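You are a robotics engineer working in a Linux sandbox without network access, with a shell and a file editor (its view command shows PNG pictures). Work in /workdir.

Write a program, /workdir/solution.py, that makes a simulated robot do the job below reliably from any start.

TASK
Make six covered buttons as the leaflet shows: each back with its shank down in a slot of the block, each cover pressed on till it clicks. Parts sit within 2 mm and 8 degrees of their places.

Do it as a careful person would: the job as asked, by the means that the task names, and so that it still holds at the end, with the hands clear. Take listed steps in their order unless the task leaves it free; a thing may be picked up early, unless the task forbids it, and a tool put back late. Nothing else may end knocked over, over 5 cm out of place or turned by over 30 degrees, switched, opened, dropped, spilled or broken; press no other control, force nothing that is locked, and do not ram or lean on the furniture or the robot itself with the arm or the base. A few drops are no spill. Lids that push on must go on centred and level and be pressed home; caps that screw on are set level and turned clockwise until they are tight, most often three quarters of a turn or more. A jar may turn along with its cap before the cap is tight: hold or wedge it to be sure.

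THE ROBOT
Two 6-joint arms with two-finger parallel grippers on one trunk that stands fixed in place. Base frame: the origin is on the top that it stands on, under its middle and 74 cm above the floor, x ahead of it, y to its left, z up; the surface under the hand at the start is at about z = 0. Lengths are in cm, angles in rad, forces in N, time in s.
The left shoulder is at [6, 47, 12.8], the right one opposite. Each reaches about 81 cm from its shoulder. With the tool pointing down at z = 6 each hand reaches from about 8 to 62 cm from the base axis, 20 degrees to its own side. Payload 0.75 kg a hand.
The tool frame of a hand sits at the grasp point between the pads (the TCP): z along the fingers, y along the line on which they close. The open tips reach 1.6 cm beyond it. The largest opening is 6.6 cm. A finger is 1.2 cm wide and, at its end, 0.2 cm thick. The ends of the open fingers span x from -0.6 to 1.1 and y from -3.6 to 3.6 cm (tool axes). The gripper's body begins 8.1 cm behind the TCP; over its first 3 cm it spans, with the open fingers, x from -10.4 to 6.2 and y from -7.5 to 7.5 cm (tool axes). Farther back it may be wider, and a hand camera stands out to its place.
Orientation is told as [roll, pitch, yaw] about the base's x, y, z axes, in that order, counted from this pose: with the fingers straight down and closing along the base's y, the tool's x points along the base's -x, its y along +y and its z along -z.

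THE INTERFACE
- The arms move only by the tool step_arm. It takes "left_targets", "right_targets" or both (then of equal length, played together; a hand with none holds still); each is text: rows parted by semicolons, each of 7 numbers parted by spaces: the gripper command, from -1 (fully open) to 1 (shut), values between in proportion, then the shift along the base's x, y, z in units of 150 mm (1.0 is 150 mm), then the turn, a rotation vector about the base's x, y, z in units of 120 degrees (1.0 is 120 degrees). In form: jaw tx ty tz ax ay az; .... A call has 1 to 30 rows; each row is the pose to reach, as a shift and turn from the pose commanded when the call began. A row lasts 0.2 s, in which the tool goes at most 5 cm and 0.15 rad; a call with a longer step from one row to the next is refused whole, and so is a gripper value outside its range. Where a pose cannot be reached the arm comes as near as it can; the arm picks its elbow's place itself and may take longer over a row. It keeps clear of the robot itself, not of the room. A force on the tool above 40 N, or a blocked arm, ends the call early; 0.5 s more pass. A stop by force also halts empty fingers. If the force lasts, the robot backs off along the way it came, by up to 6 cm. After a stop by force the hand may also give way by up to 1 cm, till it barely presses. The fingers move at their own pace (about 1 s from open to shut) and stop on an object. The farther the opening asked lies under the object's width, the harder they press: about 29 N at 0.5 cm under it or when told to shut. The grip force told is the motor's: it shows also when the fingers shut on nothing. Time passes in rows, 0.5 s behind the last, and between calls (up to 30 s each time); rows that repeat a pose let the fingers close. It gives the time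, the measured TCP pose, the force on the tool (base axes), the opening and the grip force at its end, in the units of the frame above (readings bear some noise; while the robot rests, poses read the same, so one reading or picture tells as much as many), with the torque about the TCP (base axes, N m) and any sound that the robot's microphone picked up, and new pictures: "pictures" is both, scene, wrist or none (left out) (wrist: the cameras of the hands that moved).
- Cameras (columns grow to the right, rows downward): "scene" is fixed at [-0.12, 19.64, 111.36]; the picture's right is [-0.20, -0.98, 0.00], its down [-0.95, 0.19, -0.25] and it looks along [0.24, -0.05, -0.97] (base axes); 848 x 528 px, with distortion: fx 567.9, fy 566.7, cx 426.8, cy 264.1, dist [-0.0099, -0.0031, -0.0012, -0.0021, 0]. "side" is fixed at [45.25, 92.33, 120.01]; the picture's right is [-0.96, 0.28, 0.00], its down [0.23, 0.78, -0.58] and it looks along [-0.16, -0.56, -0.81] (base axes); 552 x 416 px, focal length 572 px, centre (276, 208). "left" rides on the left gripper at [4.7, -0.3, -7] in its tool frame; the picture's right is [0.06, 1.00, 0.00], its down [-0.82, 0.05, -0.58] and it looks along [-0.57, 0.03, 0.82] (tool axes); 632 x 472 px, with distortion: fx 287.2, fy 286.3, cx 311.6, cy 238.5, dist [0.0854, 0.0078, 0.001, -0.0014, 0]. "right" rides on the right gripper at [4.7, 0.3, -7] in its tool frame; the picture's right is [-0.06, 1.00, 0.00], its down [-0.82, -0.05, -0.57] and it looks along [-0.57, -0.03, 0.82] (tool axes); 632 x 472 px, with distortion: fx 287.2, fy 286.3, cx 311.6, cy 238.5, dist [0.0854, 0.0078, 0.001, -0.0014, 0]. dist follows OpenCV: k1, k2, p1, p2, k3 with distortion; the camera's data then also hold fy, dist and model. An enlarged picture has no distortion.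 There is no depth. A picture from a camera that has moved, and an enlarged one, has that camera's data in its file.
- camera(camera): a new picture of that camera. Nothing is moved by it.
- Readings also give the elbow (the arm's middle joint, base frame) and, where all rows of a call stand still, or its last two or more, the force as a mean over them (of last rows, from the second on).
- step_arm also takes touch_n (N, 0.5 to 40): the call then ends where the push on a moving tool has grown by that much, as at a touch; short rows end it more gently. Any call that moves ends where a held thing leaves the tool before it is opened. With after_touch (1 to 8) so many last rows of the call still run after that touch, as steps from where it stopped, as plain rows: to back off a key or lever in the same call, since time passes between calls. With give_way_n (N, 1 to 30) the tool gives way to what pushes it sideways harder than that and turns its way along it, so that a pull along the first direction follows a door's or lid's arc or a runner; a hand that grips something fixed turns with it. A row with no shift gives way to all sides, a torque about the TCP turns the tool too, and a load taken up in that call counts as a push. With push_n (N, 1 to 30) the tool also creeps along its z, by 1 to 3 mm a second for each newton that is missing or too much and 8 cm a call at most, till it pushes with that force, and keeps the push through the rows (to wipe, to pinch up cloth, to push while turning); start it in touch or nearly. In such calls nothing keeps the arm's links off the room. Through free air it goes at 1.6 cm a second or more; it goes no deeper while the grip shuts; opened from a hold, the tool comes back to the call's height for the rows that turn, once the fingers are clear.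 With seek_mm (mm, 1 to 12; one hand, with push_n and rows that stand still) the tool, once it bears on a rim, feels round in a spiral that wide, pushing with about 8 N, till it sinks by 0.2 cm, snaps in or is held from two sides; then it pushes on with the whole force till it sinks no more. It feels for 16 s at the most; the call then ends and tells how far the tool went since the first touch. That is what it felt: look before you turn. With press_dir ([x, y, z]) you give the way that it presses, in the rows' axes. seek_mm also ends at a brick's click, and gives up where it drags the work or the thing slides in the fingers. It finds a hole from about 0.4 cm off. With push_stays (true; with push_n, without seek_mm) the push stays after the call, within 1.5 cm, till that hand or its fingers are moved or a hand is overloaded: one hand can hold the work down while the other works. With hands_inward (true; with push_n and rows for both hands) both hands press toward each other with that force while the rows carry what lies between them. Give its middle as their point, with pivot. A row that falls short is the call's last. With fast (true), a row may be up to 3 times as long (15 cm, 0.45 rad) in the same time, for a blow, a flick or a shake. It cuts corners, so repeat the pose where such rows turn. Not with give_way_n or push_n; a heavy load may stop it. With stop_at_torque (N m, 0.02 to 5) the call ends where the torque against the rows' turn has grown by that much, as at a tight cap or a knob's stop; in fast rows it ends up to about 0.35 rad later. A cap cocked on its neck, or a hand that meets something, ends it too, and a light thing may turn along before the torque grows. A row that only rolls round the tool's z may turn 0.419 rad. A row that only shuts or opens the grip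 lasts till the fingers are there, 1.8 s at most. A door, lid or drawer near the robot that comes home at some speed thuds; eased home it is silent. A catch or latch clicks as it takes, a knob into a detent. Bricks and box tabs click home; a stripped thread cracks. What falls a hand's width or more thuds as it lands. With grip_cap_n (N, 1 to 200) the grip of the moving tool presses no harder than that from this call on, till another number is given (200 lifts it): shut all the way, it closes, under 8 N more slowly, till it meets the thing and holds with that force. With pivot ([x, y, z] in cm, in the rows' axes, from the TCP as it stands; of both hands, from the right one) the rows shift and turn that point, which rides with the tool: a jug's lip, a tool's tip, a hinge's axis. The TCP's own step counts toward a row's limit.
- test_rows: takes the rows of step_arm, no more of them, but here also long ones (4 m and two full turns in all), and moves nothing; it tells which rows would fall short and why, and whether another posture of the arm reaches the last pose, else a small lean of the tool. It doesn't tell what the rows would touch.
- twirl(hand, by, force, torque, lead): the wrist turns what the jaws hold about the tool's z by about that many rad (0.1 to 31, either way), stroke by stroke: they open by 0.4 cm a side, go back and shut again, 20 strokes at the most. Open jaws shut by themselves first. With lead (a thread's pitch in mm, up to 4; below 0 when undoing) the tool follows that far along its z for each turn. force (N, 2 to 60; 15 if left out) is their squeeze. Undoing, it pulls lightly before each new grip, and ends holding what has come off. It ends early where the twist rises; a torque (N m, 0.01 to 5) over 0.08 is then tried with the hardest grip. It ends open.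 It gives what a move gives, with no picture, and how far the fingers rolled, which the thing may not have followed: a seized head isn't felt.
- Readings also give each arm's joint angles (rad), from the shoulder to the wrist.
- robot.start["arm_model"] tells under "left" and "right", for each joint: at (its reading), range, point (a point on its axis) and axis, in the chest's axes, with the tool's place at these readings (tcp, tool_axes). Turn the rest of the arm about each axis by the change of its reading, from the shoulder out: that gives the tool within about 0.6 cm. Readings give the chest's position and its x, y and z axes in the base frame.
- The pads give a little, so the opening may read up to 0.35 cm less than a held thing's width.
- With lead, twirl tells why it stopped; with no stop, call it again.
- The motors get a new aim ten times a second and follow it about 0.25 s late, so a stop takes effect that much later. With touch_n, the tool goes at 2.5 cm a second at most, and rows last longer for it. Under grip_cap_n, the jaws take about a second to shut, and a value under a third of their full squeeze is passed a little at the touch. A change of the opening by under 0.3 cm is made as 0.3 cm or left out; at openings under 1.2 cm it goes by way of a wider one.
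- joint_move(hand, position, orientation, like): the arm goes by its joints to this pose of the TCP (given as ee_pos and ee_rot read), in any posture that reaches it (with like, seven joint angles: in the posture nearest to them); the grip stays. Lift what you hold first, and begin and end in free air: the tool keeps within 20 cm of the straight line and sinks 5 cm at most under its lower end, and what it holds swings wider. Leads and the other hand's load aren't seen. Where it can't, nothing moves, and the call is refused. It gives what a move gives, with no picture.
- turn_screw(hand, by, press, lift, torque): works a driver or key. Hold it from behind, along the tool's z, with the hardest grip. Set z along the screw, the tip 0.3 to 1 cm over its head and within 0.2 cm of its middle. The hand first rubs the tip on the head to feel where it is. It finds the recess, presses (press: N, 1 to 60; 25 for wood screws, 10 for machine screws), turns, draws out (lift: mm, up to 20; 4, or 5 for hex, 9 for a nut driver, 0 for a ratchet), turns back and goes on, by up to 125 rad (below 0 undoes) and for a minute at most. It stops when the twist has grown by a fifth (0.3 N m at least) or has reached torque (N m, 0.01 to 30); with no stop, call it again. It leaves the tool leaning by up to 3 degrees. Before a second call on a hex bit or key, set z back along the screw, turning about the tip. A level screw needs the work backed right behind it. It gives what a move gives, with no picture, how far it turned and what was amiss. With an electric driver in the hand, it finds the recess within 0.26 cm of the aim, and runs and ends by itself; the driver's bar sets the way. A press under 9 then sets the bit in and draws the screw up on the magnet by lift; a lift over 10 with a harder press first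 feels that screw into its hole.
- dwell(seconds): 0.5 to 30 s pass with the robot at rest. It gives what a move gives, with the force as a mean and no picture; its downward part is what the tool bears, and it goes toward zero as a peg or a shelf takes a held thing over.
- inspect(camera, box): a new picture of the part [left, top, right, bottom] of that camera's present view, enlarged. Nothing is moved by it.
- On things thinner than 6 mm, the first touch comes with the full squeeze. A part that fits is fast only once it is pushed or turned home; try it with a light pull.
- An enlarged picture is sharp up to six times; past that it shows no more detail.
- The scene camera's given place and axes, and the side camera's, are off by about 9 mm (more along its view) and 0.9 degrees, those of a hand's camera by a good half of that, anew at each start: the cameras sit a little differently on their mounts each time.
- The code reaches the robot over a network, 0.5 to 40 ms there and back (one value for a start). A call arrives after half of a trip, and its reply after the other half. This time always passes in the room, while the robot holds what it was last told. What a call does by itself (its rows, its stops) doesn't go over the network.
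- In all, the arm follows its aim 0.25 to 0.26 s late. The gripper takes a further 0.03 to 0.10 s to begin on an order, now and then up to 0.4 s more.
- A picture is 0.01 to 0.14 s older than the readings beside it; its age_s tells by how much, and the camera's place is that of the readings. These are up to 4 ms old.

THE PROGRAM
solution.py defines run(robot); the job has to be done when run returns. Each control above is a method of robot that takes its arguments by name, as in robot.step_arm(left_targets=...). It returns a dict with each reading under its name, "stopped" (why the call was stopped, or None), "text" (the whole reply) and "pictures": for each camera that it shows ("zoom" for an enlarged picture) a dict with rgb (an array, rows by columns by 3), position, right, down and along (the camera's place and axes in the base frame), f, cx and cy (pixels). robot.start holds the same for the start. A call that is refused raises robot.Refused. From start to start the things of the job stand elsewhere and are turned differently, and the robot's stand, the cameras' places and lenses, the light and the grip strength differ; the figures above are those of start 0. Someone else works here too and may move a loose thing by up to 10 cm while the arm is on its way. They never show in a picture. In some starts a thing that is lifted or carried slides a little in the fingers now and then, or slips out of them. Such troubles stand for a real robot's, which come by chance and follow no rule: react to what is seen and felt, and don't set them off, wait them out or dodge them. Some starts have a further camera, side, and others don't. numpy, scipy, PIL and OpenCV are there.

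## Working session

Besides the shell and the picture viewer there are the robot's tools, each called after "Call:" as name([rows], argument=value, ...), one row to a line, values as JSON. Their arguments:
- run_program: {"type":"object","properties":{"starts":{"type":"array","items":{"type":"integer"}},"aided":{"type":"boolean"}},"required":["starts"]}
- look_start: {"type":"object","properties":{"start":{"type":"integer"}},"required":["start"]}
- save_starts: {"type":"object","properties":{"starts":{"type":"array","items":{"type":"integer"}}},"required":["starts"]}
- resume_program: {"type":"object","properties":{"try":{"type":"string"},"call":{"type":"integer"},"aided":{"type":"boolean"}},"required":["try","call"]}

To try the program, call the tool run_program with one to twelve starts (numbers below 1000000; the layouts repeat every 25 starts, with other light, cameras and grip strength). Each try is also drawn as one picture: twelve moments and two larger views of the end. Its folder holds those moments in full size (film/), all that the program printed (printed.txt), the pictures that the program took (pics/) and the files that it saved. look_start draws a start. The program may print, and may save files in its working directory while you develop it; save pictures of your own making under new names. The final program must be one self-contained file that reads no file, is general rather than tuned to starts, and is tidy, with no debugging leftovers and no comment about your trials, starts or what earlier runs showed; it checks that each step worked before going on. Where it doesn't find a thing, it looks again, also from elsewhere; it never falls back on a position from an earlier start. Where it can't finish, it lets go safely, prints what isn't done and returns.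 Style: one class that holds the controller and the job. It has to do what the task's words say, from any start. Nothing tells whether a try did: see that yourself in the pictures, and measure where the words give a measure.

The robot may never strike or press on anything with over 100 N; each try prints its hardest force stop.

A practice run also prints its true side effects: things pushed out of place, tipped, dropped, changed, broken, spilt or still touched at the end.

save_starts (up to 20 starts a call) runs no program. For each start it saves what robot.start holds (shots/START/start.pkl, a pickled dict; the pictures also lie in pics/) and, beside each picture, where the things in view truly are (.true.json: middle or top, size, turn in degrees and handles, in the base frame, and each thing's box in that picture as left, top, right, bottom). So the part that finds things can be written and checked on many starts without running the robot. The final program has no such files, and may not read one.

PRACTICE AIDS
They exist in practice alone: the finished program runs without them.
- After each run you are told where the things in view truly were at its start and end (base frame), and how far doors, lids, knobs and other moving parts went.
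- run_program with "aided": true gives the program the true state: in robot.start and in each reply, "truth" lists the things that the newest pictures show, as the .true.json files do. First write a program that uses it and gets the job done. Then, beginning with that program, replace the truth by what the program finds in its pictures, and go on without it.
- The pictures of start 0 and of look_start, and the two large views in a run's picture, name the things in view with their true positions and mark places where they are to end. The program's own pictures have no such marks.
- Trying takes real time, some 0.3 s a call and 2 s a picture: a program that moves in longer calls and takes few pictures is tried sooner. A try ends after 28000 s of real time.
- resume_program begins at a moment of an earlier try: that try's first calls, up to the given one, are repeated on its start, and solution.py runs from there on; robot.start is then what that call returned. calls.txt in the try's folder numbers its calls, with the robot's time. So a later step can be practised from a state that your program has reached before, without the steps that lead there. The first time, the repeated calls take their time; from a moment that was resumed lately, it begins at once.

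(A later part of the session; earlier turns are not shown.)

```bash
cd /workdir && cat src/00_head.py src/10_pictures.py src/12_things.py
```

```text
"""Makes six covered buttons: backs into the slots of the block, then covers pressed onto them.

Lengths are in cm and angles in rad. Poses are 4x4 matrices. A part's frame lies in the middle
of its top with z up; a back's y axis runs along its shank. The block's frame lies in the middle
of its top, y along the slots and x toward the row of large buttons.
"""
from itertools import product
from types import SimpleNamespace as Record

import cv2
import numpy as np
from numpy.linalg import inv, norm
from scipy import ndimage
from scipy.spatial.transform import Rotation

X, Y, Z = np.eye(3)
DOWN = np.diag([-1.0, 1.0, -1.0])
HANDS = ("left", "right")
OPEN = 6.6
TRIES = 8
# Merits of a fit: the least that is believed, and a sure one.
CREDIBLE, SURE = 0.64, 0.77
CARRY_HEIGHT, FREE_HEIGHT = 7.0, 12.0
TIPS = np.array([0.33, 0.0, 1.6])
PADS = TIPS - 0.3 * Z
PITCHES = (0, -0.15, 0.15, -0.3, 0.3, -0.45, 0.45, -0.6, 0.6)
EASEL = np.array([[x, y, z] for x, z in ((0, 0), (13.5, 26.5), (19.3, 0)) for y in (-21, 21)])
AREA = np.array([[-2.0, -40.0], [66.0, 74.0]])
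BLOCK_HALF, BLOCK_TOP = np.array([6.72, 10.47]), 2.0
SLOTS = np.array([[x, y, 0.0] for x in (3.1, -3.5) for y in (6.8, 0.0, -6.8)])
BOARD_HALF, BOARD_TOP = np.array([8.0, 11.0]), 0.8
POSTS = np.array([[x, y, 0.8] for x in (4, -4) for y in (7.2, 0, -7.2)])
# The leaflet's steps in order: each kind of part with the number of the slot that it goes to.
STEPS = [("large back", 2), ("large back", 1), ("large back", 0),
         ("small back", 5), ("small back", 4), ("small back", 3),
         ("red cover", 2), ("yellow cover", 1), ("blue cover", 0),
         ("orange cover", 5), ("pink cover", 4), ("green cover", 3)]
BACKS = {"large back": 2.0, "small back": 1.5}
DASH_HALF = np.array([0.152, 0.803])
COVERS = {"red cover": 2.2, "yellow cover": 2.2, "blue cover": 2.2,
          "orange cover": 1.7, "pink cover": 1.7, "green cover": 1.7}
UPTURNED = {"upturned " + kind: radius for kind, radius in BACKS.items()}
RADIUS = {**BACKS, **UPTURNED, **COVERS}
# Heights: of the part, of its top over the block when home, and from its top down to where it is gripped.
SHAPES = {**dict.fromkeys(BACKS, Record(height=1.6, seat=0.8, grip=0.5)),
          **dict.fromkeys(UPTURNED, Record(height=0.8, seat=0.8, grip=0.1)),
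          **dict.fromkeys(COVERS, Record(height=1.4, seat=1.5, grip=0.85))}
EDGE, FIRST_EDGE, DARK_LINE, WHITE_LINE = range(4)
# A cover's hue, its white ring and the border of its middle as shares of its radius, and that border's look.
PRINTS = {"red cover": (1, 0.425, 0.663, WHITE_LINE), "yellow cover": (45, 0.441, 0.667, DARK_LINE),
          "blue cover": (218, 0.444, 0.645, EDGE), "orange cover": (23, 0.442, 0.667, DARK_LINE),
          "pink cover": (318, 0.443, 0.669, DARK_LINE), "green cover": (136, 0.443, 0.643, EDGE)}
# Where a fit begins: factors on the distance, each with tilts about the part's x and y axes.
VARIANTS = [(1, 0, 0), (1, 0, 0.45), (1, 0, -0.45), (0.93, 0, 0), (1.07, 0, 0),
            (1, 0.4, 0), (1, -0.4, 0), (1, 0, 0.85), (1, 0, -0.85)]
# How far each joint's command has to lead it before it overcomes its friction.
FRICTION = np.array([0.0022, 0.0, 0.006, 0.002, 0.001, 0.002])
SHOULDER_FRICTION = np.array([0, 0.0003, 0, 0, 0, 0])
STIFFNESS = np.array([43.0, 265.0, 227.0, 78.0, 37.0, 10.4]) * 100
# Points on the edges of the end of a shut finger, in the tool's frame.
FINGER = TIPS + [[x * (0.51 + 0.21 * up), y * (0.15 + 0.28 * up), -up]
                 for x, y, up in product((-1, 1), (0, 1), range(4))]
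# Balls (x, y, z, radius in the tool's frame) that enclose the gripper and the wrist.
HULL = np.array([[0.3, 3.2, 0.8, 0.9], [0.3, -3.2, 0.8, 0.9], [0.3, 4, -2.5, 1.5], [0.3, -4, -2.5, 1.5],
                 [0, 5.5, -6, 2], [0, -5.5, -6, 2], [0, 5, -9.5, 2.8], [0, -5, -9.5, 2.8],
                 [4.2, 0, -8.7, 2.3], [-8, 0, -10, 2.8], [-8.5, 0, -13, 3], [-4, 0, -12, 3],
                 [0, 0, -15, 4], [0, 0, -21, 4]])
# Points of the tool's frame, each with the distance that the robot keeps it from the arm's own base.
GUARDED = np.array([[0, 3.6, 0, 13.3], [0, -3.6, 0, 13.3], [0, 5, -8, 15.5], [0, -5, -8, 15.5], [0, 0, -20, 15.2]])


def turn(vector):
    return Rotation.from_rotvec(np.array(vector, float)).as_matrix()


def turn_of(matrix):
    return Rotation.from_matrix(matrix[:3, :3]).as_rotvec()


def frame(rotation=np.eye(3), origin=(0, 0, 0)):
    pose = np.eye(4)
    pose[:3, :3], pose[:3, 3] = rotation, origin
    return pose


def camera_pose(picture):
    axes = np.column_stack([picture["right"], picture["down"], picture["along"]])
    return frame(Rotation.from_matrix(axes).as_matrix(), picture["position"])


def shift(vector):
    return frame(origin=vector)


def carry(pose, points):
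    return np.asarray(points) @ pose[:3, :3].T + pose[:3, 3]


def unit(vectors):
    return vectors / (norm(vectors, axis=-1, keepdims=True) + 1e-12)


def swing(a, b):
    """The shortest rotation vector that takes direction a to direction b."""
    axis = np.cross(a, b)
    return unit(axis) * np.arctan2(norm(axis), np.dot(a, b))


def tilt_of(pose):
    return norm(swing(Z, pose[:3, 2]))


def levelled(pose):
    return frame(turn(swing(pose[:3, 2], Z)) @ pose[:3, :3], pose[:3, 3])


def apart(a, b):
    """The level distance between two poses."""
    return norm(a[:2, 3] - b[:2, 3])


def outside(pose, half, points):
    """The level distance of points from the edge of a slab of this half size; negative over the slab."""
    return np.max(np.abs(carry(inv(pose), points)[..., :2]) - half, axis=-1)


def grid(*axes):
    return np.stack(np.meshgrid(*axes, indexing="ij"), -1).reshape(-1, len(axes)).astype(float)


def changed(record, **fields):
    return Record(**{**vars(record), **fields})


def upright(kind):
    return kind.removeprefix("upturned ")


def merit_of(part):
    """How well a part fits what was seen; a plain disc is matched so easily that it counts for less."""
    return part.merit * (CREDIBLE if part.kind in UPTURNED else 1)


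class Setback(Exception):
    """A step did not work; it may be tried again."""


class ButtonMaker:
    def __init__(self, robot):
        self.robot, self.state = robot, dict(robot.start)
        self.scene_error = np.eye(4)
        self.block = self.leaflet = None
        self.boards, self.loose, self.failed_grasps = [], [], []
        self.filled, self.clicked, self.covering = {}, set(), None
        self.arms = {}
        for hand in HANDS:
            model = robot.start["arm_model"][hand]
            corners = np.array([*model["point"][1:6:2], model["tcp"]])
            camera = inv(self.reading(hand)) @ camera_pose(robot.start["pictures"][hand])
            self.arms[hand] = Record(
                shoulder=corners[0] + robot.start["chest position"], lengths=norm(np.diff(corners, axis=0), axis=1),
                camera=camera, twist=np.zeros(3), offset=np.zeros(3), calibrated=False,
                slack=np.zeros(6), gap=OPEN, held=None)

    # ------------------------------------------------------------------ pictures

    def as_view(self, picture, hand=None):
        rgb = picture["rgb"].astype(np.float32)
        view = Record(rgb=cv2.GaussianBlur(rgb, (0, 0), 0.8), size=np.array(rgb.shape[1::-1]),
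                      focal=np.array([picture["f"], picture.get("fy", picture["f"])]),
                      centre=np.array([picture["cx"], picture["cy"]]),
                      lens=picture.get("dist", np.zeros(5)), hand=hand)
        view.clear = np.zeros(rgb.shape[:2], np.float32)
        view.clear[3:-3, 3:-3] = 1
        if hand:
            view.pose = self.where(hand) @ self.arms[hand].camera
            self.hide_fingers(view)
        else:
            view.pose = self.scene_error @ camera_pose(picture)
        if self.leaflet is not None:
            corners = carry(inv(view.pose) @ self.leaflet, EASEL)
            inside = np.linspace(corners, corners[:, None], 20).reshape(-1, 3)
            self.hide(view, inside[inside[:, 2] > 1])
        return view

    def look(self, camera, box=None):
        """A picture without distortion of the whole view or of a box of it."""
        size = np.array(self.robot.start["pictures"][camera]["rgb"].shape[1::-1])
        box = [0, 0, *size] if box is None else np.clip(box, 0, np.tile(size, 2))
        reply = self.listen(self.robot.inspect(camera=camera, box=[int(value) for value in box]))
        return self.as_view(reply["pictures"]["zoom"], camera if camera in HANDS else None)

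    def look_at(self, camera, points):
        """An enlarged picture that takes in these points of the base frame."""
        whole = self.as_view(self.robot.start["pictures"][camera], camera if camera in HANDS else None)
        pixels = self.pixels(whole, points)
        low = np.clip(pixels.min(0), 0, whole.size - 100)
        return self.look(camera, [*low, *np.maximum(pixels.max(0), low + 100)])

    @staticmethod
    def project(view, points):
        """Pixels of points that are given in the camera's frame."""
        depth = np.maximum(points[..., 2], 0.05)
        x, y = points[..., 0] / depth, points[..., 1] / depth
        k1, k2, p1, p2, _ = view.lens
        square = np.minimum(x * x + y * y, 3.0)
        gain = 1 + square * (k1 + square * k2)
        bent = np.stack([x * gain + 2 * p1 * x * y + p2 * (square + 2 * x * x),
                         y * gain + 2 * p2 * x * y + p1 * (square + 2 * y * y)], -1)
        return view.centre + view.focal * bent

    def pixels(self, view, points):
        """Pixels of points that are given in the base frame."""
        return self.project(view, carry(inv(view.pose), points))

    @staticmethod
    def sample(image, pixels):
        flat = pixels.reshape(-1, pixels.shape[-2], 2).astype(np.float32)
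        values = [cv2.remap(image, flat[i:i + 30000], None, cv2.INTER_LINEAR)
                  for i in range(0, len(flat), 30000)]
        return np.concatenate(values).reshape(pixels.shape[:-1] + image.shape[2:])

    def hide(self, view, points):
        """Marks what lies behind the hull of these points (camera's frame) as not to be used."""
        if len(points):
            corners = np.clip(self.project(view, points), -30000, 30000).astype(np.int32)
            cv2.fillConvexPoly(view.clear, cv2.convexHull(corners), 0)

    def hide_fingers(self, view):
        inner = self.state[view.hand + "_finger_gap"] / 2 - 0.12
        wedge = np.array([[0.7, 0, 1.7], [0.7, 0.5, 1.7], [-0.7, 0, 1.7], [2.5, 0, -5], [-1.9, 0, -5],
                          [2.5, 2.5, -5], [2.5, 9, -5], [-9, 9, -5], [-9, 0, -5]]) + inner * Y
        for side in (-1, 1):
            self.hide(view, carry(inv(self.arms[view.hand].camera), wedge * [1, side, 1]))

    def plan_view(self, view, low, high, height, scale):
        """The picture laid onto a level plane: rows go along x and columns along y."""
        xs, ys = (np.arange(low[i], high[i], 1 / scale) for i in (0, 1))
        pixels = self.pixels(view, grid(xs, ys, [height])).reshape(len(xs), len(ys), 2)
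        return Record(rgb=self.sample(view.rgb, pixels), clear=self.sample(view.clear, pixels) > 0.99,
                      low=np.array(low[:2], float), scale=scale, height=height)

    # ------------------------------------------------------------------ outlines and their fit

    @staticmethod
    def stroke(start, end, count, kind=EDGE):
        """Outline rows hold a point, the line's direction there and its kind."""
        start, end = np.array(start, float), np.array(end, float)
        points = start + (end - start) * ((np.arange(count) + 1) / (count + 1))[:, None]
        return np.column_stack([points, np.tile(unit(end - start), (count, 1)), np.full(count, kind)])

    def rectangle(self, middle, half_x, half_y, spacing):
        corners = np.array([[1, -1, 0], [1, 1, 0], [-1, 1, 0], [-1, -1, 0]]) * [half_x, half_y, 0] + middle
        return np.vstack([self.stroke(a, b, max(2, int(norm(b - a) / spacing)))
                          for a, b in zip(corners, np.roll(corners, -1, 0))])

    @staticmethod
    def circle(middle, radius, count, kind=EDGE):
        angles = np.linspace(0, 2 * np.pi, count, endpoint=False)
        out = np.column_stack([np.cos(angles), np.sin(angles), 0 * angles])
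        return np.column_stack([middle + radius * out, np.cross(Z, out), np.full(count, kind)])

    def silhouette(self, profile, eye, count):
        """Where rays from the eye graze a round part with this profile of radii and heights."""
        rows = self.circle(0, 1, count)
        spread = (profile[:, 0] - (rows[:, :3] @ eye)[:, None]) / np.maximum(eye[2] - profile[:, 1], 0.1)
        radius, height = profile[spread.argmax(1)].T
        rows[:, :3] = rows[:, :3] * radius[:, None] + height[:, None] * Z
        return rows

    def trace(self, view, pose, outline):
        """Pixels of an outline at this pose in the camera's frame, and their outward normals."""
        pixels = self.project(view, carry(pose, outline[:, :3]))
        ahead = self.project(view, carry(pose, outline[:, :3] + 0.01 * outline[:, 3:6]))
        return pixels, unit(ahead - pixels)[:, ::-1] * [-1, 1]

    def match_edges(self, view, pose, outline, reach):
        """For each outline point, the picture's edge across it within reach, and how clear it is."""
        pixels, across = self.trace(view, pose, outline)
        kinds = outline[:, 6:]
        beside = outline[:, :3] + np.where(kinds == WHITE_LINE, 0.09, 0.05) * np.cross(outline[:, 3:6], Z)
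        widths = np.abs(np.sum((self.project(view, carry(pose, beside)) - pixels) * across, 1, keepdims=True))
        flank = (np.where(np.isin(kinds, (DARK_LINE, WHITE_LINE)), widths + 1.5, 1.0) * across)[:, None]
        steps = np.arange(-reach - 0.5, reach + 0.6, 0.5)
        strip = pixels[:, None] + steps[:, None] * across[:, None]
        inner, middle, outer = (self.sample(view.rgb, strip + side * flank) for side in (-1, 0, 1))
        dark = (outer + inner - 2 * middle).mean(-1) - 0.5 * np.abs((outer - inner).mean(-1))
        drops = np.maximum([middle.min(-1) - outer.min(-1), middle.min(-1) - inner.min(-1)], 0)
        white = 2 * np.sqrt(drops.prod(0))
        response = np.select([kinds == DARK_LINE, kinds == WHITE_LINE], [dark, white], norm(outer - inner, axis=-1))
        response /= middle.mean((1, 2))[:, None] + 40
        response *= (self.sample(view.clear, strip) > 0.99) & (self.sample(view.clear, pixels)[:, None] > 0.99)
        before, peak, after = response[:, :-2], response[:, 1:-1], response[:, 2:]
        strength = np.where((peak > before) & (peak >= after) & (np.minimum(before, after) > 0), peak, 0)
        merit = strength * np.exp(-0.5 * (steps[1:-1] / reach) ** 2)
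        passed = np.cumsum(strength > 0.08, 1) - (strength > 0.08)
        merit[(kinds == FIRST_EDGE) & (passed > 0)] = 0
        best = np.arange(len(outline)), merit.argmax(1)
        bend = np.minimum(before[best] - 2 * peak[best] + after[best], -1e-9)
        offset = steps[1:-1][best[1]] + np.clip(0.25 * (before[best] - after[best]) / bend, -0.5, 0.5)
        return pixels + offset[:, None] * across, across, np.clip((strength[best] - 0.025) / 0.06, 0, 1)

    def fit(self, view, pose, outline_for, reaches, doubt, spins=True):
        """Moves a pose (camera's frame) till its outline lies on the picture's edges.

        outline_for gives the outline as seen from a point; doubt is how far, in cm and rad, the
        first pose may be off; without spins it is not turned about its own z. Gives the pose and
        the shares of the outline that are met and shown.
        """
        first, stiffness = pose, np.diag(np.repeat(doubt, 3) ** -2.0)
        stiffness[3:, 3:] += (not spins) * 1e6 * np.outer(pose[:3, 2], pose[:3, 2])
        for reach in reaches:
            outline = outline_for(inv(pose)[:3, 3])
            edges, across, weights = self.match_edges(view, pose, outline, reach)
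            noise = max(0.5, reach / 5)
            for _ in range(4):
                points = carry(pose, outline[:, :3])
                pixels = self.project(view, points)
                misses = np.sum((edges - pixels) * across, 1)
                slopes = np.stack([np.sum((self.project(view, points + 1e-3 * axis) - pixels) * across, 1)
                                   for axis in (X, Y, Z)], 1) * 1e3
                jacobian = np.hstack([slopes, np.cross(points - pose[:3, 3], slopes)])
                trust = weights / (noise**2 + misses**2)
                covariance = inv(jacobian.T @ (jacobian * trust[:, None]) + stiffness)
                gone = np.r_[pose[:3, 3] - first[:3, 3], turn_of(pose @ inv(first))]
                step = covariance @ (jacobian.T @ (trust * misses) - stiffness @ gone)
                pose = frame(turn(step[3:]) @ pose[:3, :3], pose[:3, 3] + step[:3])
        shown = self.sample(view.clear, pixels) > 0.99
        met = np.sum(weights * np.exp(-0.5 * misses**2))
        return Record(pose=pose, share=met / max(shown.sum(), 20), shown=shown.mean())

    def edge_score(self, view, poses, outline, flank):
        """How well an outline lies on edges at each of many like poses in the camera's frame."""
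        _, across = self.trace(view, poses[len(poses) // 2], outline)
        points = outline[:, :3] @ poses[:, :3, :3].transpose(0, 2, 1) + poses[:, None, :3, 3]
        pixels = self.project(view, points)
        shade = np.log(view.rgb + 12)
        sides = [self.sample(shade, pixels + side * flank * across) for side in (-1, 1)]
        contrast = norm(sides[0] - sides[1], axis=-1) * (np.minimum(*sides).min(-1) > 2.4)
        return np.mean(contrast / (contrast + 0.3), 1)

    # ------------------------------------------------------------------ fingers, block, leaflet

    def find_fingers(self, view):
        """The camera's true place on the hand, from the edges of the open fingers; or None."""
        strokes = []
        for side in (-1, 1):
            near, far = TIPS + [0.514, side * OPEN / 2, 0], TIPS + [-0.514, side * OPEN / 2, 0]
            strokes += [self.stroke(near + [0, side * 0.076, 0], near + [0.98, side * 1.22, -4], 20),
                        self.stroke(near, far, 12), self.stroke(far, far + [-1.04, 0, -6], 24)]
        outline = np.vstack(strokes)
        whole = changed(view, clear=np.ones_like(view.clear))
        across, fits = np.arange(-1.32, 1.33, 0.06), []
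        for depth in np.arange(-2.7, 2.71, 0.15):
            poses = np.tile(inv(self.arms[view.hand].camera), (len(across) ** 2, 1, 1))
            poses[:, :3, 3] += grid(across, across, [depth])
            rough = poses[self.edge_score(whole, poses, outline[::2], 2.5).argmax()]
            fits.append(self.fit(whole, rough, lambda eye: outline, (6, 3, 2), (1.0, 0.006)))
        best = max(fits, key=lambda fit: fit.share)
        return inv(best.pose) if best.share > 0.79 else None

    @staticmethod
    def darkness(plan):
        """How much darker than its surroundings each narrow mark of a plan view is, from 0 to 1."""
        grey = plan.rgb.mean(2)
        size = int(0.55 * plan.scale) * 2 + 1
        ground = cv2.morphologyEx(grey, cv2.MORPH_CLOSE, cv2.getStructuringElement(cv2.MORPH_ELLIPSE, (size, size)))
        return (ground - grey) / (ground + 25) * plan.clear

    def block_guesses(self, view, low, high):
        """The likeliest rough poses of the block within an area, from the pattern of its slots."""
        if self.block is not None:
            yield self.block
        plan = self.plan_view(view, np.subtract(low, 9), np.add(high, 9), BLOCK_TOP, 8)
        smooth, dark = cv2.blur(plan.rgb, (9, 9)), self.darkness(plan)
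        marks = cv2.GaussianBlur(dark * (np.ptp(smooth, axis=2) < 0.4 * (smooth.max(2) + 10)), (0, 0), 1.5)
        marks = cv2.dilate(marks, np.ones((7, 7))) - 1.5 * cv2.blur(dark, (33, 33))
        for cover in self.spot_rings(plan) if self.filled else []:
            cv2.circle(marks, np.int32((cover[1::-1, 3] - plan.low[::-1]) * plan.scale).tolist(), 4, 0.4, -1)
        marks = cv2.GaussianBlur(marks, (0, 0), 2.0)
        places = grid(np.arange(low[0], high[0], 0.25), np.arange(low[1], high[1], 0.25))
        yaws = np.radians(np.arange(-45, 46, 3))
        eye = view.pose[:3, 3]
        tops = np.array([[SHAPES[self.filled[slot]].seat if slot in self.filled else 0] for slot in range(len(SLOTS))])
        spread = 1 + tops / (eye[2] - BLOCK_TOP - tops)
        scores = []
        for yaw in yaws:
            slots = eye[:2] + spread * (places[:, None] + (SLOTS @ turn(yaw * Z).T - eye)[:, :2])
            scores.append(self.sample(marks, ((slots - plan.low) * plan.scale)[..., ::-1]).mean(1))
        best, best_yaws = np.max(scores, 0), yaws[np.argmax(scores, 0)]
        for _ in range(8):
            place, yaw = places[best.argmax()], best_yaws[best.argmax()]
            yield frame(turn(yaw * Z), [*place, BLOCK_TOP])
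            if self.block is not None:
                yield frame(self.block[:3, :3], [*place, BLOCK_TOP])
            best[norm(places - place, axis=1) < 2] = -1

    def block_outline(self, eye, fine):
        """What shows of the block and the parts in it from a point in the block's frame."""
        rows = [self.rectangle(0, *BLOCK_HALF, 0.3)] + [self.rectangle(slot, 0.27, 0.67, 0.25) for slot in SLOTS]
        if fine:
            rows += [self.circle(slot, 2.173 if slot[0] > 0 else 1.672, 48, DARK_LINE) for slot in SLOTS]
        rows = np.vstack(rows)
        for slot in sorted(self.filled, key=lambda slot: -norm(SLOTS[slot] - eye)):
            kind = self.filled[slot]
            top = SLOTS[slot] + SHAPES[kind].seat * Z
            for height in np.linspace(0, top[2], 3):
                rise = ((height - rows[:, 2]) / (eye[2] - rows[:, 2]))[:, None]
                rows = rows[norm(rows[:, :2] + rise * (eye[:2] - rows[:, :2]) - top[:2], axis=1) > RADIUS[kind] + 0.08]
            own = self.part_outline(kind, eye - top, 2 if fine else 0)[::4]
            rows = np.vstack([rows, own + [*top, 0, 0, 0, 0]])
        return rows

    def fit_block(self, view, guess, rough):
        """Fits the block from a pose that may be off by rough; gives it in the base frame."""
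        pose = inv(view.pose) @ guess
        scale = view.focal[0] / max(norm(pose[:3, 3]), 11)
        if rough > 0.3:
            reaches = [max(2, rough * share * scale) for share in (1, 0.7, 0.4, 0.25)]
            pose = self.fit(view, pose, lambda eye: self.block_outline(eye, False), reaches, (rough, 0.05)).pose
        reaches = [max(1.5, reach * scale) for reach in (0.25, 0.15, 0.08, 0.06)]
        fitted = self.fit(view, pose, lambda eye: self.block_outline(eye, True), reaches, (rough / 2, rough / 20))
        fitted.pose = view.pose @ fitted.pose
        fitted.share *= min(1, fitted.shown / 0.08)
        return fitted

    def find_block(self, view, low, high):
        """The block's pose as a picture shows it within an area; or None."""
        def merit(fitted):
            return fitted.share * np.sqrt(fitted.shown)

        best = Record(share=0.52, shown=1, pose=None)
        for guess in self.block_guesses(view, low, high):
            best = max(best, self.fit_block(view, guess, 0.9), key=merit)
            if merit(best) > 0.78:
                break
        return best.pose

    def find_boards(self, view):
        """The wooden boards from right to left; one that shows too small is enlarged to both sides."""
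        plan = self.plan_view(view, *AREA, BOARD_TOP, 2)
        hue, saturation, _ = cv2.split(cv2.cvtColor(plan.rgb / 255, cv2.COLOR_RGB2HSV))
        wood = ndimage.binary_fill_holes((hue > 10) & (hue < 50) & (saturation > 0.3))
        labels, count = ndimage.label(ndimage.binary_opening(wood, np.ones((9, 9))))
        boards = []
        for patch in (np.argwhere(labels == index + 1) / plan.scale + plan.low for index in range(count)):
            if len(patch) > 700:
                middle, size, angle = cv2.minAreaRect(patch.astype(np.float32))
                half, yaw = np.sort(size) / 2, np.radians(angle + 90 * (size[0] > size[1]))
                boards.append(Record(pose=frame(turn(yaw * Z), [*middle, BOARD_TOP]),
                                     half=half + 2 * np.clip(BOARD_HALF - half, 0, 1.2)))
        return sorted(boards, key=lambda board: board.pose[1, 3])

    def find_leaflet(self, view):
        """The pose of the middle of the leaflet's foot, x pointing away from its reader; or None."""
        sheet = self.rectangle([14.85, 0, 0], 14.85, 21, 2.5)
        outward = np.cross(sheet[:, 3:6], Z)
        lean = frame(turn(-1.1 * Y))
        white = np.log(view.rgb.min(2) + 12)
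        best = np.array([*(self.block[:2, 3] + [16, 0]), 0.0])
        for spans, margin in (((14, 18, 0.6), 1.0), ((1.5, 1.5, 0.06), 0.35)):
            places = best + grid(*(np.linspace(-span, span, 29) for span in spans))
            cos, sin = np.cos(places[:, 2:]), np.sin(places[:, 2:])
            sides = []
            for side in (-1, 1):
                x, y, z = carry(lean, sheet[:, :3] + side * margin * outward).T
                points = np.stack([places[:, :1] + cos * x - sin * y, places[:, 1:2] + sin * x + cos * y,
                                   z + 0 * cos], -1)
                sides.append(self.sample(white, self.pixels(view, points)))
            scores = np.mean(np.clip(sides[0] - sides[1], -0.3, 1.0) * (np.minimum(*sides) > 2.4), 1)
            best = places[scores.argmax()]
        return frame(turn(best[2] * Z), [*best[:2], 0]) if scores.max() > 0.12 else None
```

```bash
cd /workdir && cat src/14_parts.py src/20_arm.py
```

```text
    # ------------------------------------------------------------------ backs and covers

    def spot_dashes(self, plan):
        """Level poses at dark dashes on a plain grey ground, as on the top of a back."""
        dark = self.darkness(plan)
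        labels, _ = ndimage.label(dark > 0.2)
        around = np.array([[x, y, 0] for x in (-0.5, 0.5) for y in (-0.7, -0.25, 0.25, 0.7)])
        for index, box in enumerate(ndimage.find_objects(labels), 1):
            mark = dark[box] * (labels[box] == index)
            points = (np.argwhere(mark > mark.max() / 2) + [box[0].start, box[1].start]) / plan.scale + plan.low
            if not 0.12 < len(points) / plan.scale**2 < 1.1:
                continue
            spread, axes = np.linalg.eigh(np.cov(points.T))
            width, length = np.sqrt(12 * np.abs(spread))
            if not (1.0 < length < 2.3 and width < length / 3.3):
                continue
            pose = frame(turn(np.arctan2(-axes[0, 1], axes[1, 1]) * Z), [*points.mean(0), plan.height])
            ground = self.sample(plan.rgb, ((carry(pose, around)[:, :2] - plan.low) * plan.scale)[:, ::-1])
            colour = np.median(ground, 0)
            plain = np.median(norm(ground - colour, axis=1)) < 0.45 * colour.max()
            if plain and np.ptp(colour) < 0.5 * colour.max() and colour.max() > 40:
                yield pose

    @staticmethod
    def spot_rings(plan, inner=0.15, outer=1.1):
        """Level poses at the middles of concentric rings between these radii, as on the top of a cover."""
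        along_x, along_y = np.gradient(np.log(plan.rgb + 12), axis=(0, 1))
        grain = ((along_x + 1j * along_y) ** 2).sum(2) * plan.clear
        grain /= np.abs(grain) + (0.45 / plan.scale) ** 2
        span = np.arange(-int(outer * plan.scale), int(outer * plan.scale) + 1) / plan.scale
        offset = span[:, None] + 1j * span
        band = (np.abs(offset) > inner) & (np.abs(offset) < outer)
        kernel = np.exp(2j * np.angle(offset)) * band / band.sum()
        score = sum(cv2.filter2D(part(grain).astype(np.float32), -1, part(kernel).astype(np.float32))
                    for part in (np.real, np.imag))
        peaks = (score > 0.27) & (score == ndimage.maximum_filter(score, int(2.5 * plan.scale)))
        for peak in np.argwhere(peaks):
            yield shift([*(peak / plan.scale + plan.low), plan.height])

    def part_outline(self, kind, eye, detail=2):
        radius = RADIUS[kind]
        if kind in BACKS:
            ends = [self.stroke([0.07, y, 0], [-0.07, y, 0], 12) for y in (-DASH_HALF[1], DASH_HALF[1])]
            levels = [[self.rectangle(0, *DASH_HALF, 0.09), *ends, self.circle(0, radius - 0.143, 90, FIRST_EDGE)],
                      [], [self.circle(-0.159 * Z, radius, 90)]]
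        elif kind in UPTURNED:
            levels = [[self.circle(0, radius - 0.02, 120)]]
        else:
            profile = np.array([[radius, -1.33], [radius, -0.61], [0.96 * radius, -0.4], [0.645 * radius, -0.13]])
            _, ring, border, look = PRINTS[kind]
            levels = [[self.circle(0, 0.139 * radius, 36), self.circle(-0.05 * Z, ring * radius, 48, WHITE_LINE),
                       self.circle(-0.135 * Z, border * radius, 60, look)], [self.silhouette(profile, eye, 120)], []]
        return np.vstack([rows for level in levels[:detail + 1] for rows in level])

    def fit_part(self, view, kind, pose):
        """Fits a part from a rough pose in the camera's frame."""
        scale = view.focal[0] / pose[2, 3]
        wide = (0.25, 0.15) if kind in COVERS else (0.5, 0.3)
        for detail, reaches in enumerate([wide, (0.15, 0.08), (0.05, 0.04)]):
            fitted = self.fit(view, pose, lambda eye: self.part_outline(kind, eye, detail),
                              [max(1.5, reach * scale) for reach in reaches],
                              (1.0, 0.15 if detail or kind in BACKS else 0.02), kind in BACKS)
            pose = fitted.pose
        return fitted

    def cover_kinds(self, view, pose):
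        """The covers whose colour could be the one seen at this pose (camera's frame), best first."""
        points = np.vstack([self.circle(-0.07 * radius**2 * Z, radius, 40)[:, :3]
                            for radius in np.arange(0.35, 1.55, 0.1)])
        pixels = self.project(view, carry(pose, points))
        colours = self.sample(view.rgb, pixels)[self.sample(view.clear, pixels) > 0.99]
        if len(colours) < 200:
            return []
        hue, saturation, value = cv2.cvtColor(colours[None] / 255, cv2.COLOR_RGB2HSV)[0].T
        telling = np.argsort(saturation * np.minimum(value / np.median(value), 1) - 0.15 * (value > 0.97))[-100:]
        burnt_white = ["yellow cover", "orange cover"] * int(np.median(colours[:, :2].min(1)) > 235)
        if np.median(saturation[telling]) < 0.2:
            return burnt_white
        mean = np.mean(np.exp(1j * np.radians(hue[telling])))
        misses = {kind: abs(np.angle(mean / np.exp(1j * np.radians(PRINTS[kind][0])), deg=True)) for kind in COVERS}
        limit = min(45, min(misses.values()) + 14)
        return [kind for kind in sorted(misses, key=misses.get) if misses[kind] < limit] + burnt_white

    def search_part(self, view, kinds, pose, spare):
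        """The part of one of these kinds that fits best near a pose, within about spare of its height."""
        guess, best = inv(view.pose) @ pose, Record(kind=None, pose=pose, merit=0.0)
        for (distance, *tilt), kind in product(VARIANTS, kinds):
            fitted = self.fit_part(view, kind, frame(guess[:3, :3] @ turn([*tilt, 0]), distance * guess[:3, 3]))
            found = view.pose @ fitted.pose
            merit = fitted.share - 0.1 * ((found - pose)[2, 3] / (spare + 0.06 * guess[2, 3])) ** 4
            if merit > best.merit and fitted.shown > 0.45 and found[2, 2] > 0.4:
                best = Record(kind=kind, pose=found, merit=merit)
            if best.merit > 0.87:
                break
        return best

    def flaws(self, view, back):
        """How far a back's face is from being plain and grey with, on its top, a dark dash."""
        def colours(points):
            return self.sample(view.rgb, self.pixels(view, carry(back.pose, points))) + 1

        points = grid(*[np.arange(-2, 2, 0.1)] * 2, [0])
        middle = [0.4, 1.05] if back.kind in BACKS else [0.8, 0.8]
        plain = (norm(points, axis=1) < RADIUS[back.kind] - 0.35) & (np.abs(points[:, :2]) > middle).any(1)
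        face = colours(points[plain] + 0.07 * np.array([[X], [-X], [Y], [-Y]]))
        roughness = np.percentile(np.ptp(face, axis=0).max(1) / (face.mean((0, 2)) + 30), 75)
        shade = np.median(face, (0, 1))
        if back.kind in UPTURNED:
            dazzled = bool(view.hand) and shade.min() > 243
            return 1.5 * roughness + 2 * max(0, np.ptp(shade) / shade.max() - 0.3) + dazzled
        points = grid(np.arange(-0.7, 0.71, 0.05), np.arange(-1.05, 1.06, 0.05), [0])
        greys, dash = colours(points).mean(1), np.clip(0.5 + 5 * (DASH_HALF - np.abs(points[:, :2])).min(1), 0, 1)
        paleness = np.percentile(greys[dash == 1], 60) / shade.mean()
        likeness = -unit(greys - greys.mean()) @ unit(dash - dash.mean())
        return 1.5 * roughness + 0.7 * max(0, paleness - 0.6) + 0.88 - min(likeness, 0.95)

    def parts_in(self, view, low, high, height=1.8):
        """All backs and covers that a picture shows within an area at about this height."""
        plan = self.plan_view(view, low, high, height, 12)
        found = [self.search_part(view, BACKS, pose, 1.2) for pose in self.spot_dashes(plan)]
        for pose in self.spot_rings(plan):
            known = [part.kind for part in self.loose if part.kind in COVERS and apart(part.pose, pose) < 2]
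            kinds = dict.fromkeys(self.cover_kinds(view, inv(view.pose) @ pose) + known)
            found.append(self.search_part(view, kinds, pose, 1.2))
        parts = self.credible(view, found)
        taken = [self.at_height(view, part.pose, height - 0.8) for part in parts]
        plan = self.plan_view(view, low, high, height - 0.8, 12)
        found = [self.search_part(view, [kind], pose, 1.2) for kind, radius in UPTURNED.items()
                 for pose in self.spot_rings(plan, 0.86 * radius, 1.1 * radius)
                 if all(apart(pose, other) > 2 for other in taken)]
        return self.distinct(sorted(parts + self.credible(view, found), key=merit_of, reverse=True))

    def credible(self, view, parts):
        """Of fitted parts, those that bear a closer look."""
        parts = [part if part.kind in COVERS else changed(part, merit=part.merit - self.flaws(view, part))
                 for part in parts if part.kind and not self.is_mirage(view, part.kind, part.pose)]
        return [part for part in parts if part.merit > CREDIBLE]

    def is_mirage(self, view, kind, pose):
        """Tells whether what looks like a part is a piece of the robot, or an empty slot in its ring."""
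        place = self.at_height(view, pose, BLOCK_TOP)[:3, 3]
        like_slot = kind in UPTURNED or kind in BACKS and abs(pose[:3, 0] @ self.block[:3, 1]) < 0.15
        if like_slot and np.min(norm(carry(self.block, SLOTS) - place, axis=1)) < 0.8:
            return kind in UPTURNED or bool(view.hand) and abs(pose[2, 3] - BLOCK_TOP - SHAPES[kind].seat) > 0.6
        return norm(place[:2]) < 6 or any(norm((place - arm.shoulder)[:2]) < 12 for arm in self.arms.values())

    @staticmethod
    def distinct(parts):
        """Of parts that were seen at one place, the first."""
        return [part for index, part in enumerate(parts)
                if all(apart(part.pose, other.pose) > 2.0 for other in parts[:index])]

    @staticmethod
    def at_height(view, pose, height):
        """A pose moved along the camera's ray to this height."""
        ray = pose[:3, 3] - view.pose[:3, 3]
        return shift(ray * (height - pose[2, 3]) / ray[2]) @ pose

    def search_near(self, view, kind, pose):
        """The part of this kind that fits best within about 2 cm of a pose, in that pose's plane."""
        plan = self.plan_view(changed(view, pose=inv(pose) @ view.pose), [-2.5, -2.5], [2.5, 2.5], 0, 16)
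        spots = [np.eye(4), *(self.spot_dashes(plan) if kind in BACKS else self.spot_rings(plan))]
        return max((self.search_part(view, [kind], pose @ spot, 1.0) for spot in spots), key=merit_of)

    def refit(self, view, kind, pose):
        """The pose of a part that is known to lie near this one, turned as nearly like it as can be; or None."""
        fitted = self.fit_part(view, kind, inv(view.pose) @ pose)
        best = Record(kind=kind, pose=view.pose @ fitted.pose, merit=1.06 * fitted.share * (fitted.shown > 0.4))
        if best.merit < (0.95 if kind in COVERS else 0.86):
            best = max(best, self.search_near(view, kind, pose), key=merit_of)
        if best.merit < 0.62:
            return None
        x, y, _ = best.pose[:3, :3].T @ pose[:3, 0]
        return best.pose @ frame(turn((np.pi * (x < 0) if kind in BACKS else np.arctan2(y, x)) * Z))

    # ------------------------------------------------------------------ arm geometry

    def reading(self, hand):
        rotation = Rotation.from_euler("xyz", self.state[hand + "_ee_rot"]).as_matrix() @ DOWN
        return frame(rotation, self.state[hand + "_ee_pos"])

    def forward(self, hand, q):
        """Tool pose for the angles of waist, shoulder, elbow, forearm, wrist and roll."""
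        arm = self.arms[hand]
        waist = turn(q[0] * Z)
        forearm = waist @ turn((q[1] + q[2]) * Y)
        tool = forearm @ turn(q[3] * Z) @ turn(q[4] * Y) @ turn(q[5] * Z)
        links = np.array([waist @ turn(q[1] * Y) @ Z, forearm @ Z, tool @ Z])
        return frame(tool, arm.shoulder + arm.lengths @ links)

    def joints(self, hand, pose):
        """Joint angles for a tool pose with the elbow up; it is straight where out of reach."""
        arm = self.arms[hand]
        upper, fore, tool = arm.lengths
        wrist = pose[:3, 3] - tool * pose[:3, 2] - arm.shoulder
        waist = np.arctan2(wrist[1], wrist[0])
        elbow = np.arccos(np.clip((wrist @ wrist - upper**2 - fore**2) / (2 * upper * fore), -1, 1))
        shoulder = (np.arctan2(norm(wrist[:2]), wrist[2])
                    - np.arctan2(fore * np.sin(elbow), upper + fore * np.cos(elbow)))
        rest = (turn(waist * Z) @ turn((shoulder + elbow) * Y)).T @ pose[:3, :3]
        return np.array([waist, shoulder, elbow, np.arctan2(rest[1, 2], rest[0, 2]),
                         np.arccos(np.clip(rest[2, 2], -1, 1)), np.arctan2(rest[2, 1], -rest[2, 0])])

    def reachable(self, hand, pose, spare=0.0):
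        pose = self.corrected(hand, pose, -1)
        q = self.joints(hand, pose)
        from_base = norm((carry(pose, GUARDED[:, :3]) - self.arms[hand].shoulder)[:, :2], axis=1)
        low = np.array([-2.6, -1.5, 0.2, -1.5, 0.25, -3.0]) + spare
        high = np.array([2.6, 1.4, 2.88, 1.5, 2.17, 3.0]) - spare * np.array([1, 0.2, 0.3, 1, 1, 1])
        return bool(np.all((q > low) & (q < high)) and np.all(from_base > GUARDED[:, 3] + 5 * spare))

    def from_polar(self, hand, polar):
        """Tool pose from bearing, radius and height about the shoulder, two leans and a roll."""
        bearing, radius, height, lean_x, lean_y, roll = polar
        about = turn(bearing * Z)
        origin = self.arms[hand].shoulder * [1, 1, 0] + about @ [radius, 0, height]
        return frame(about @ turn([lean_x, lean_y, 0]) @ turn(roll * Z) @ DOWN, origin)

    def to_polar(self, hand, pose):
        offset = pose[:3, 3] - self.arms[hand].shoulder
        bearing = np.arctan2(offset[1], offset[0])
        local = turn(-bearing * Z) @ pose[:3, :3] @ DOWN
        lean = swing(Z, local[:, 2])
        rolled = turn(-lean) @ local
        return np.array([bearing, norm(offset[:2]), pose[2, 3], lean[0], lean[1],
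                         np.arctan2(rolled[1, 0], rolled[0, 0])])
```

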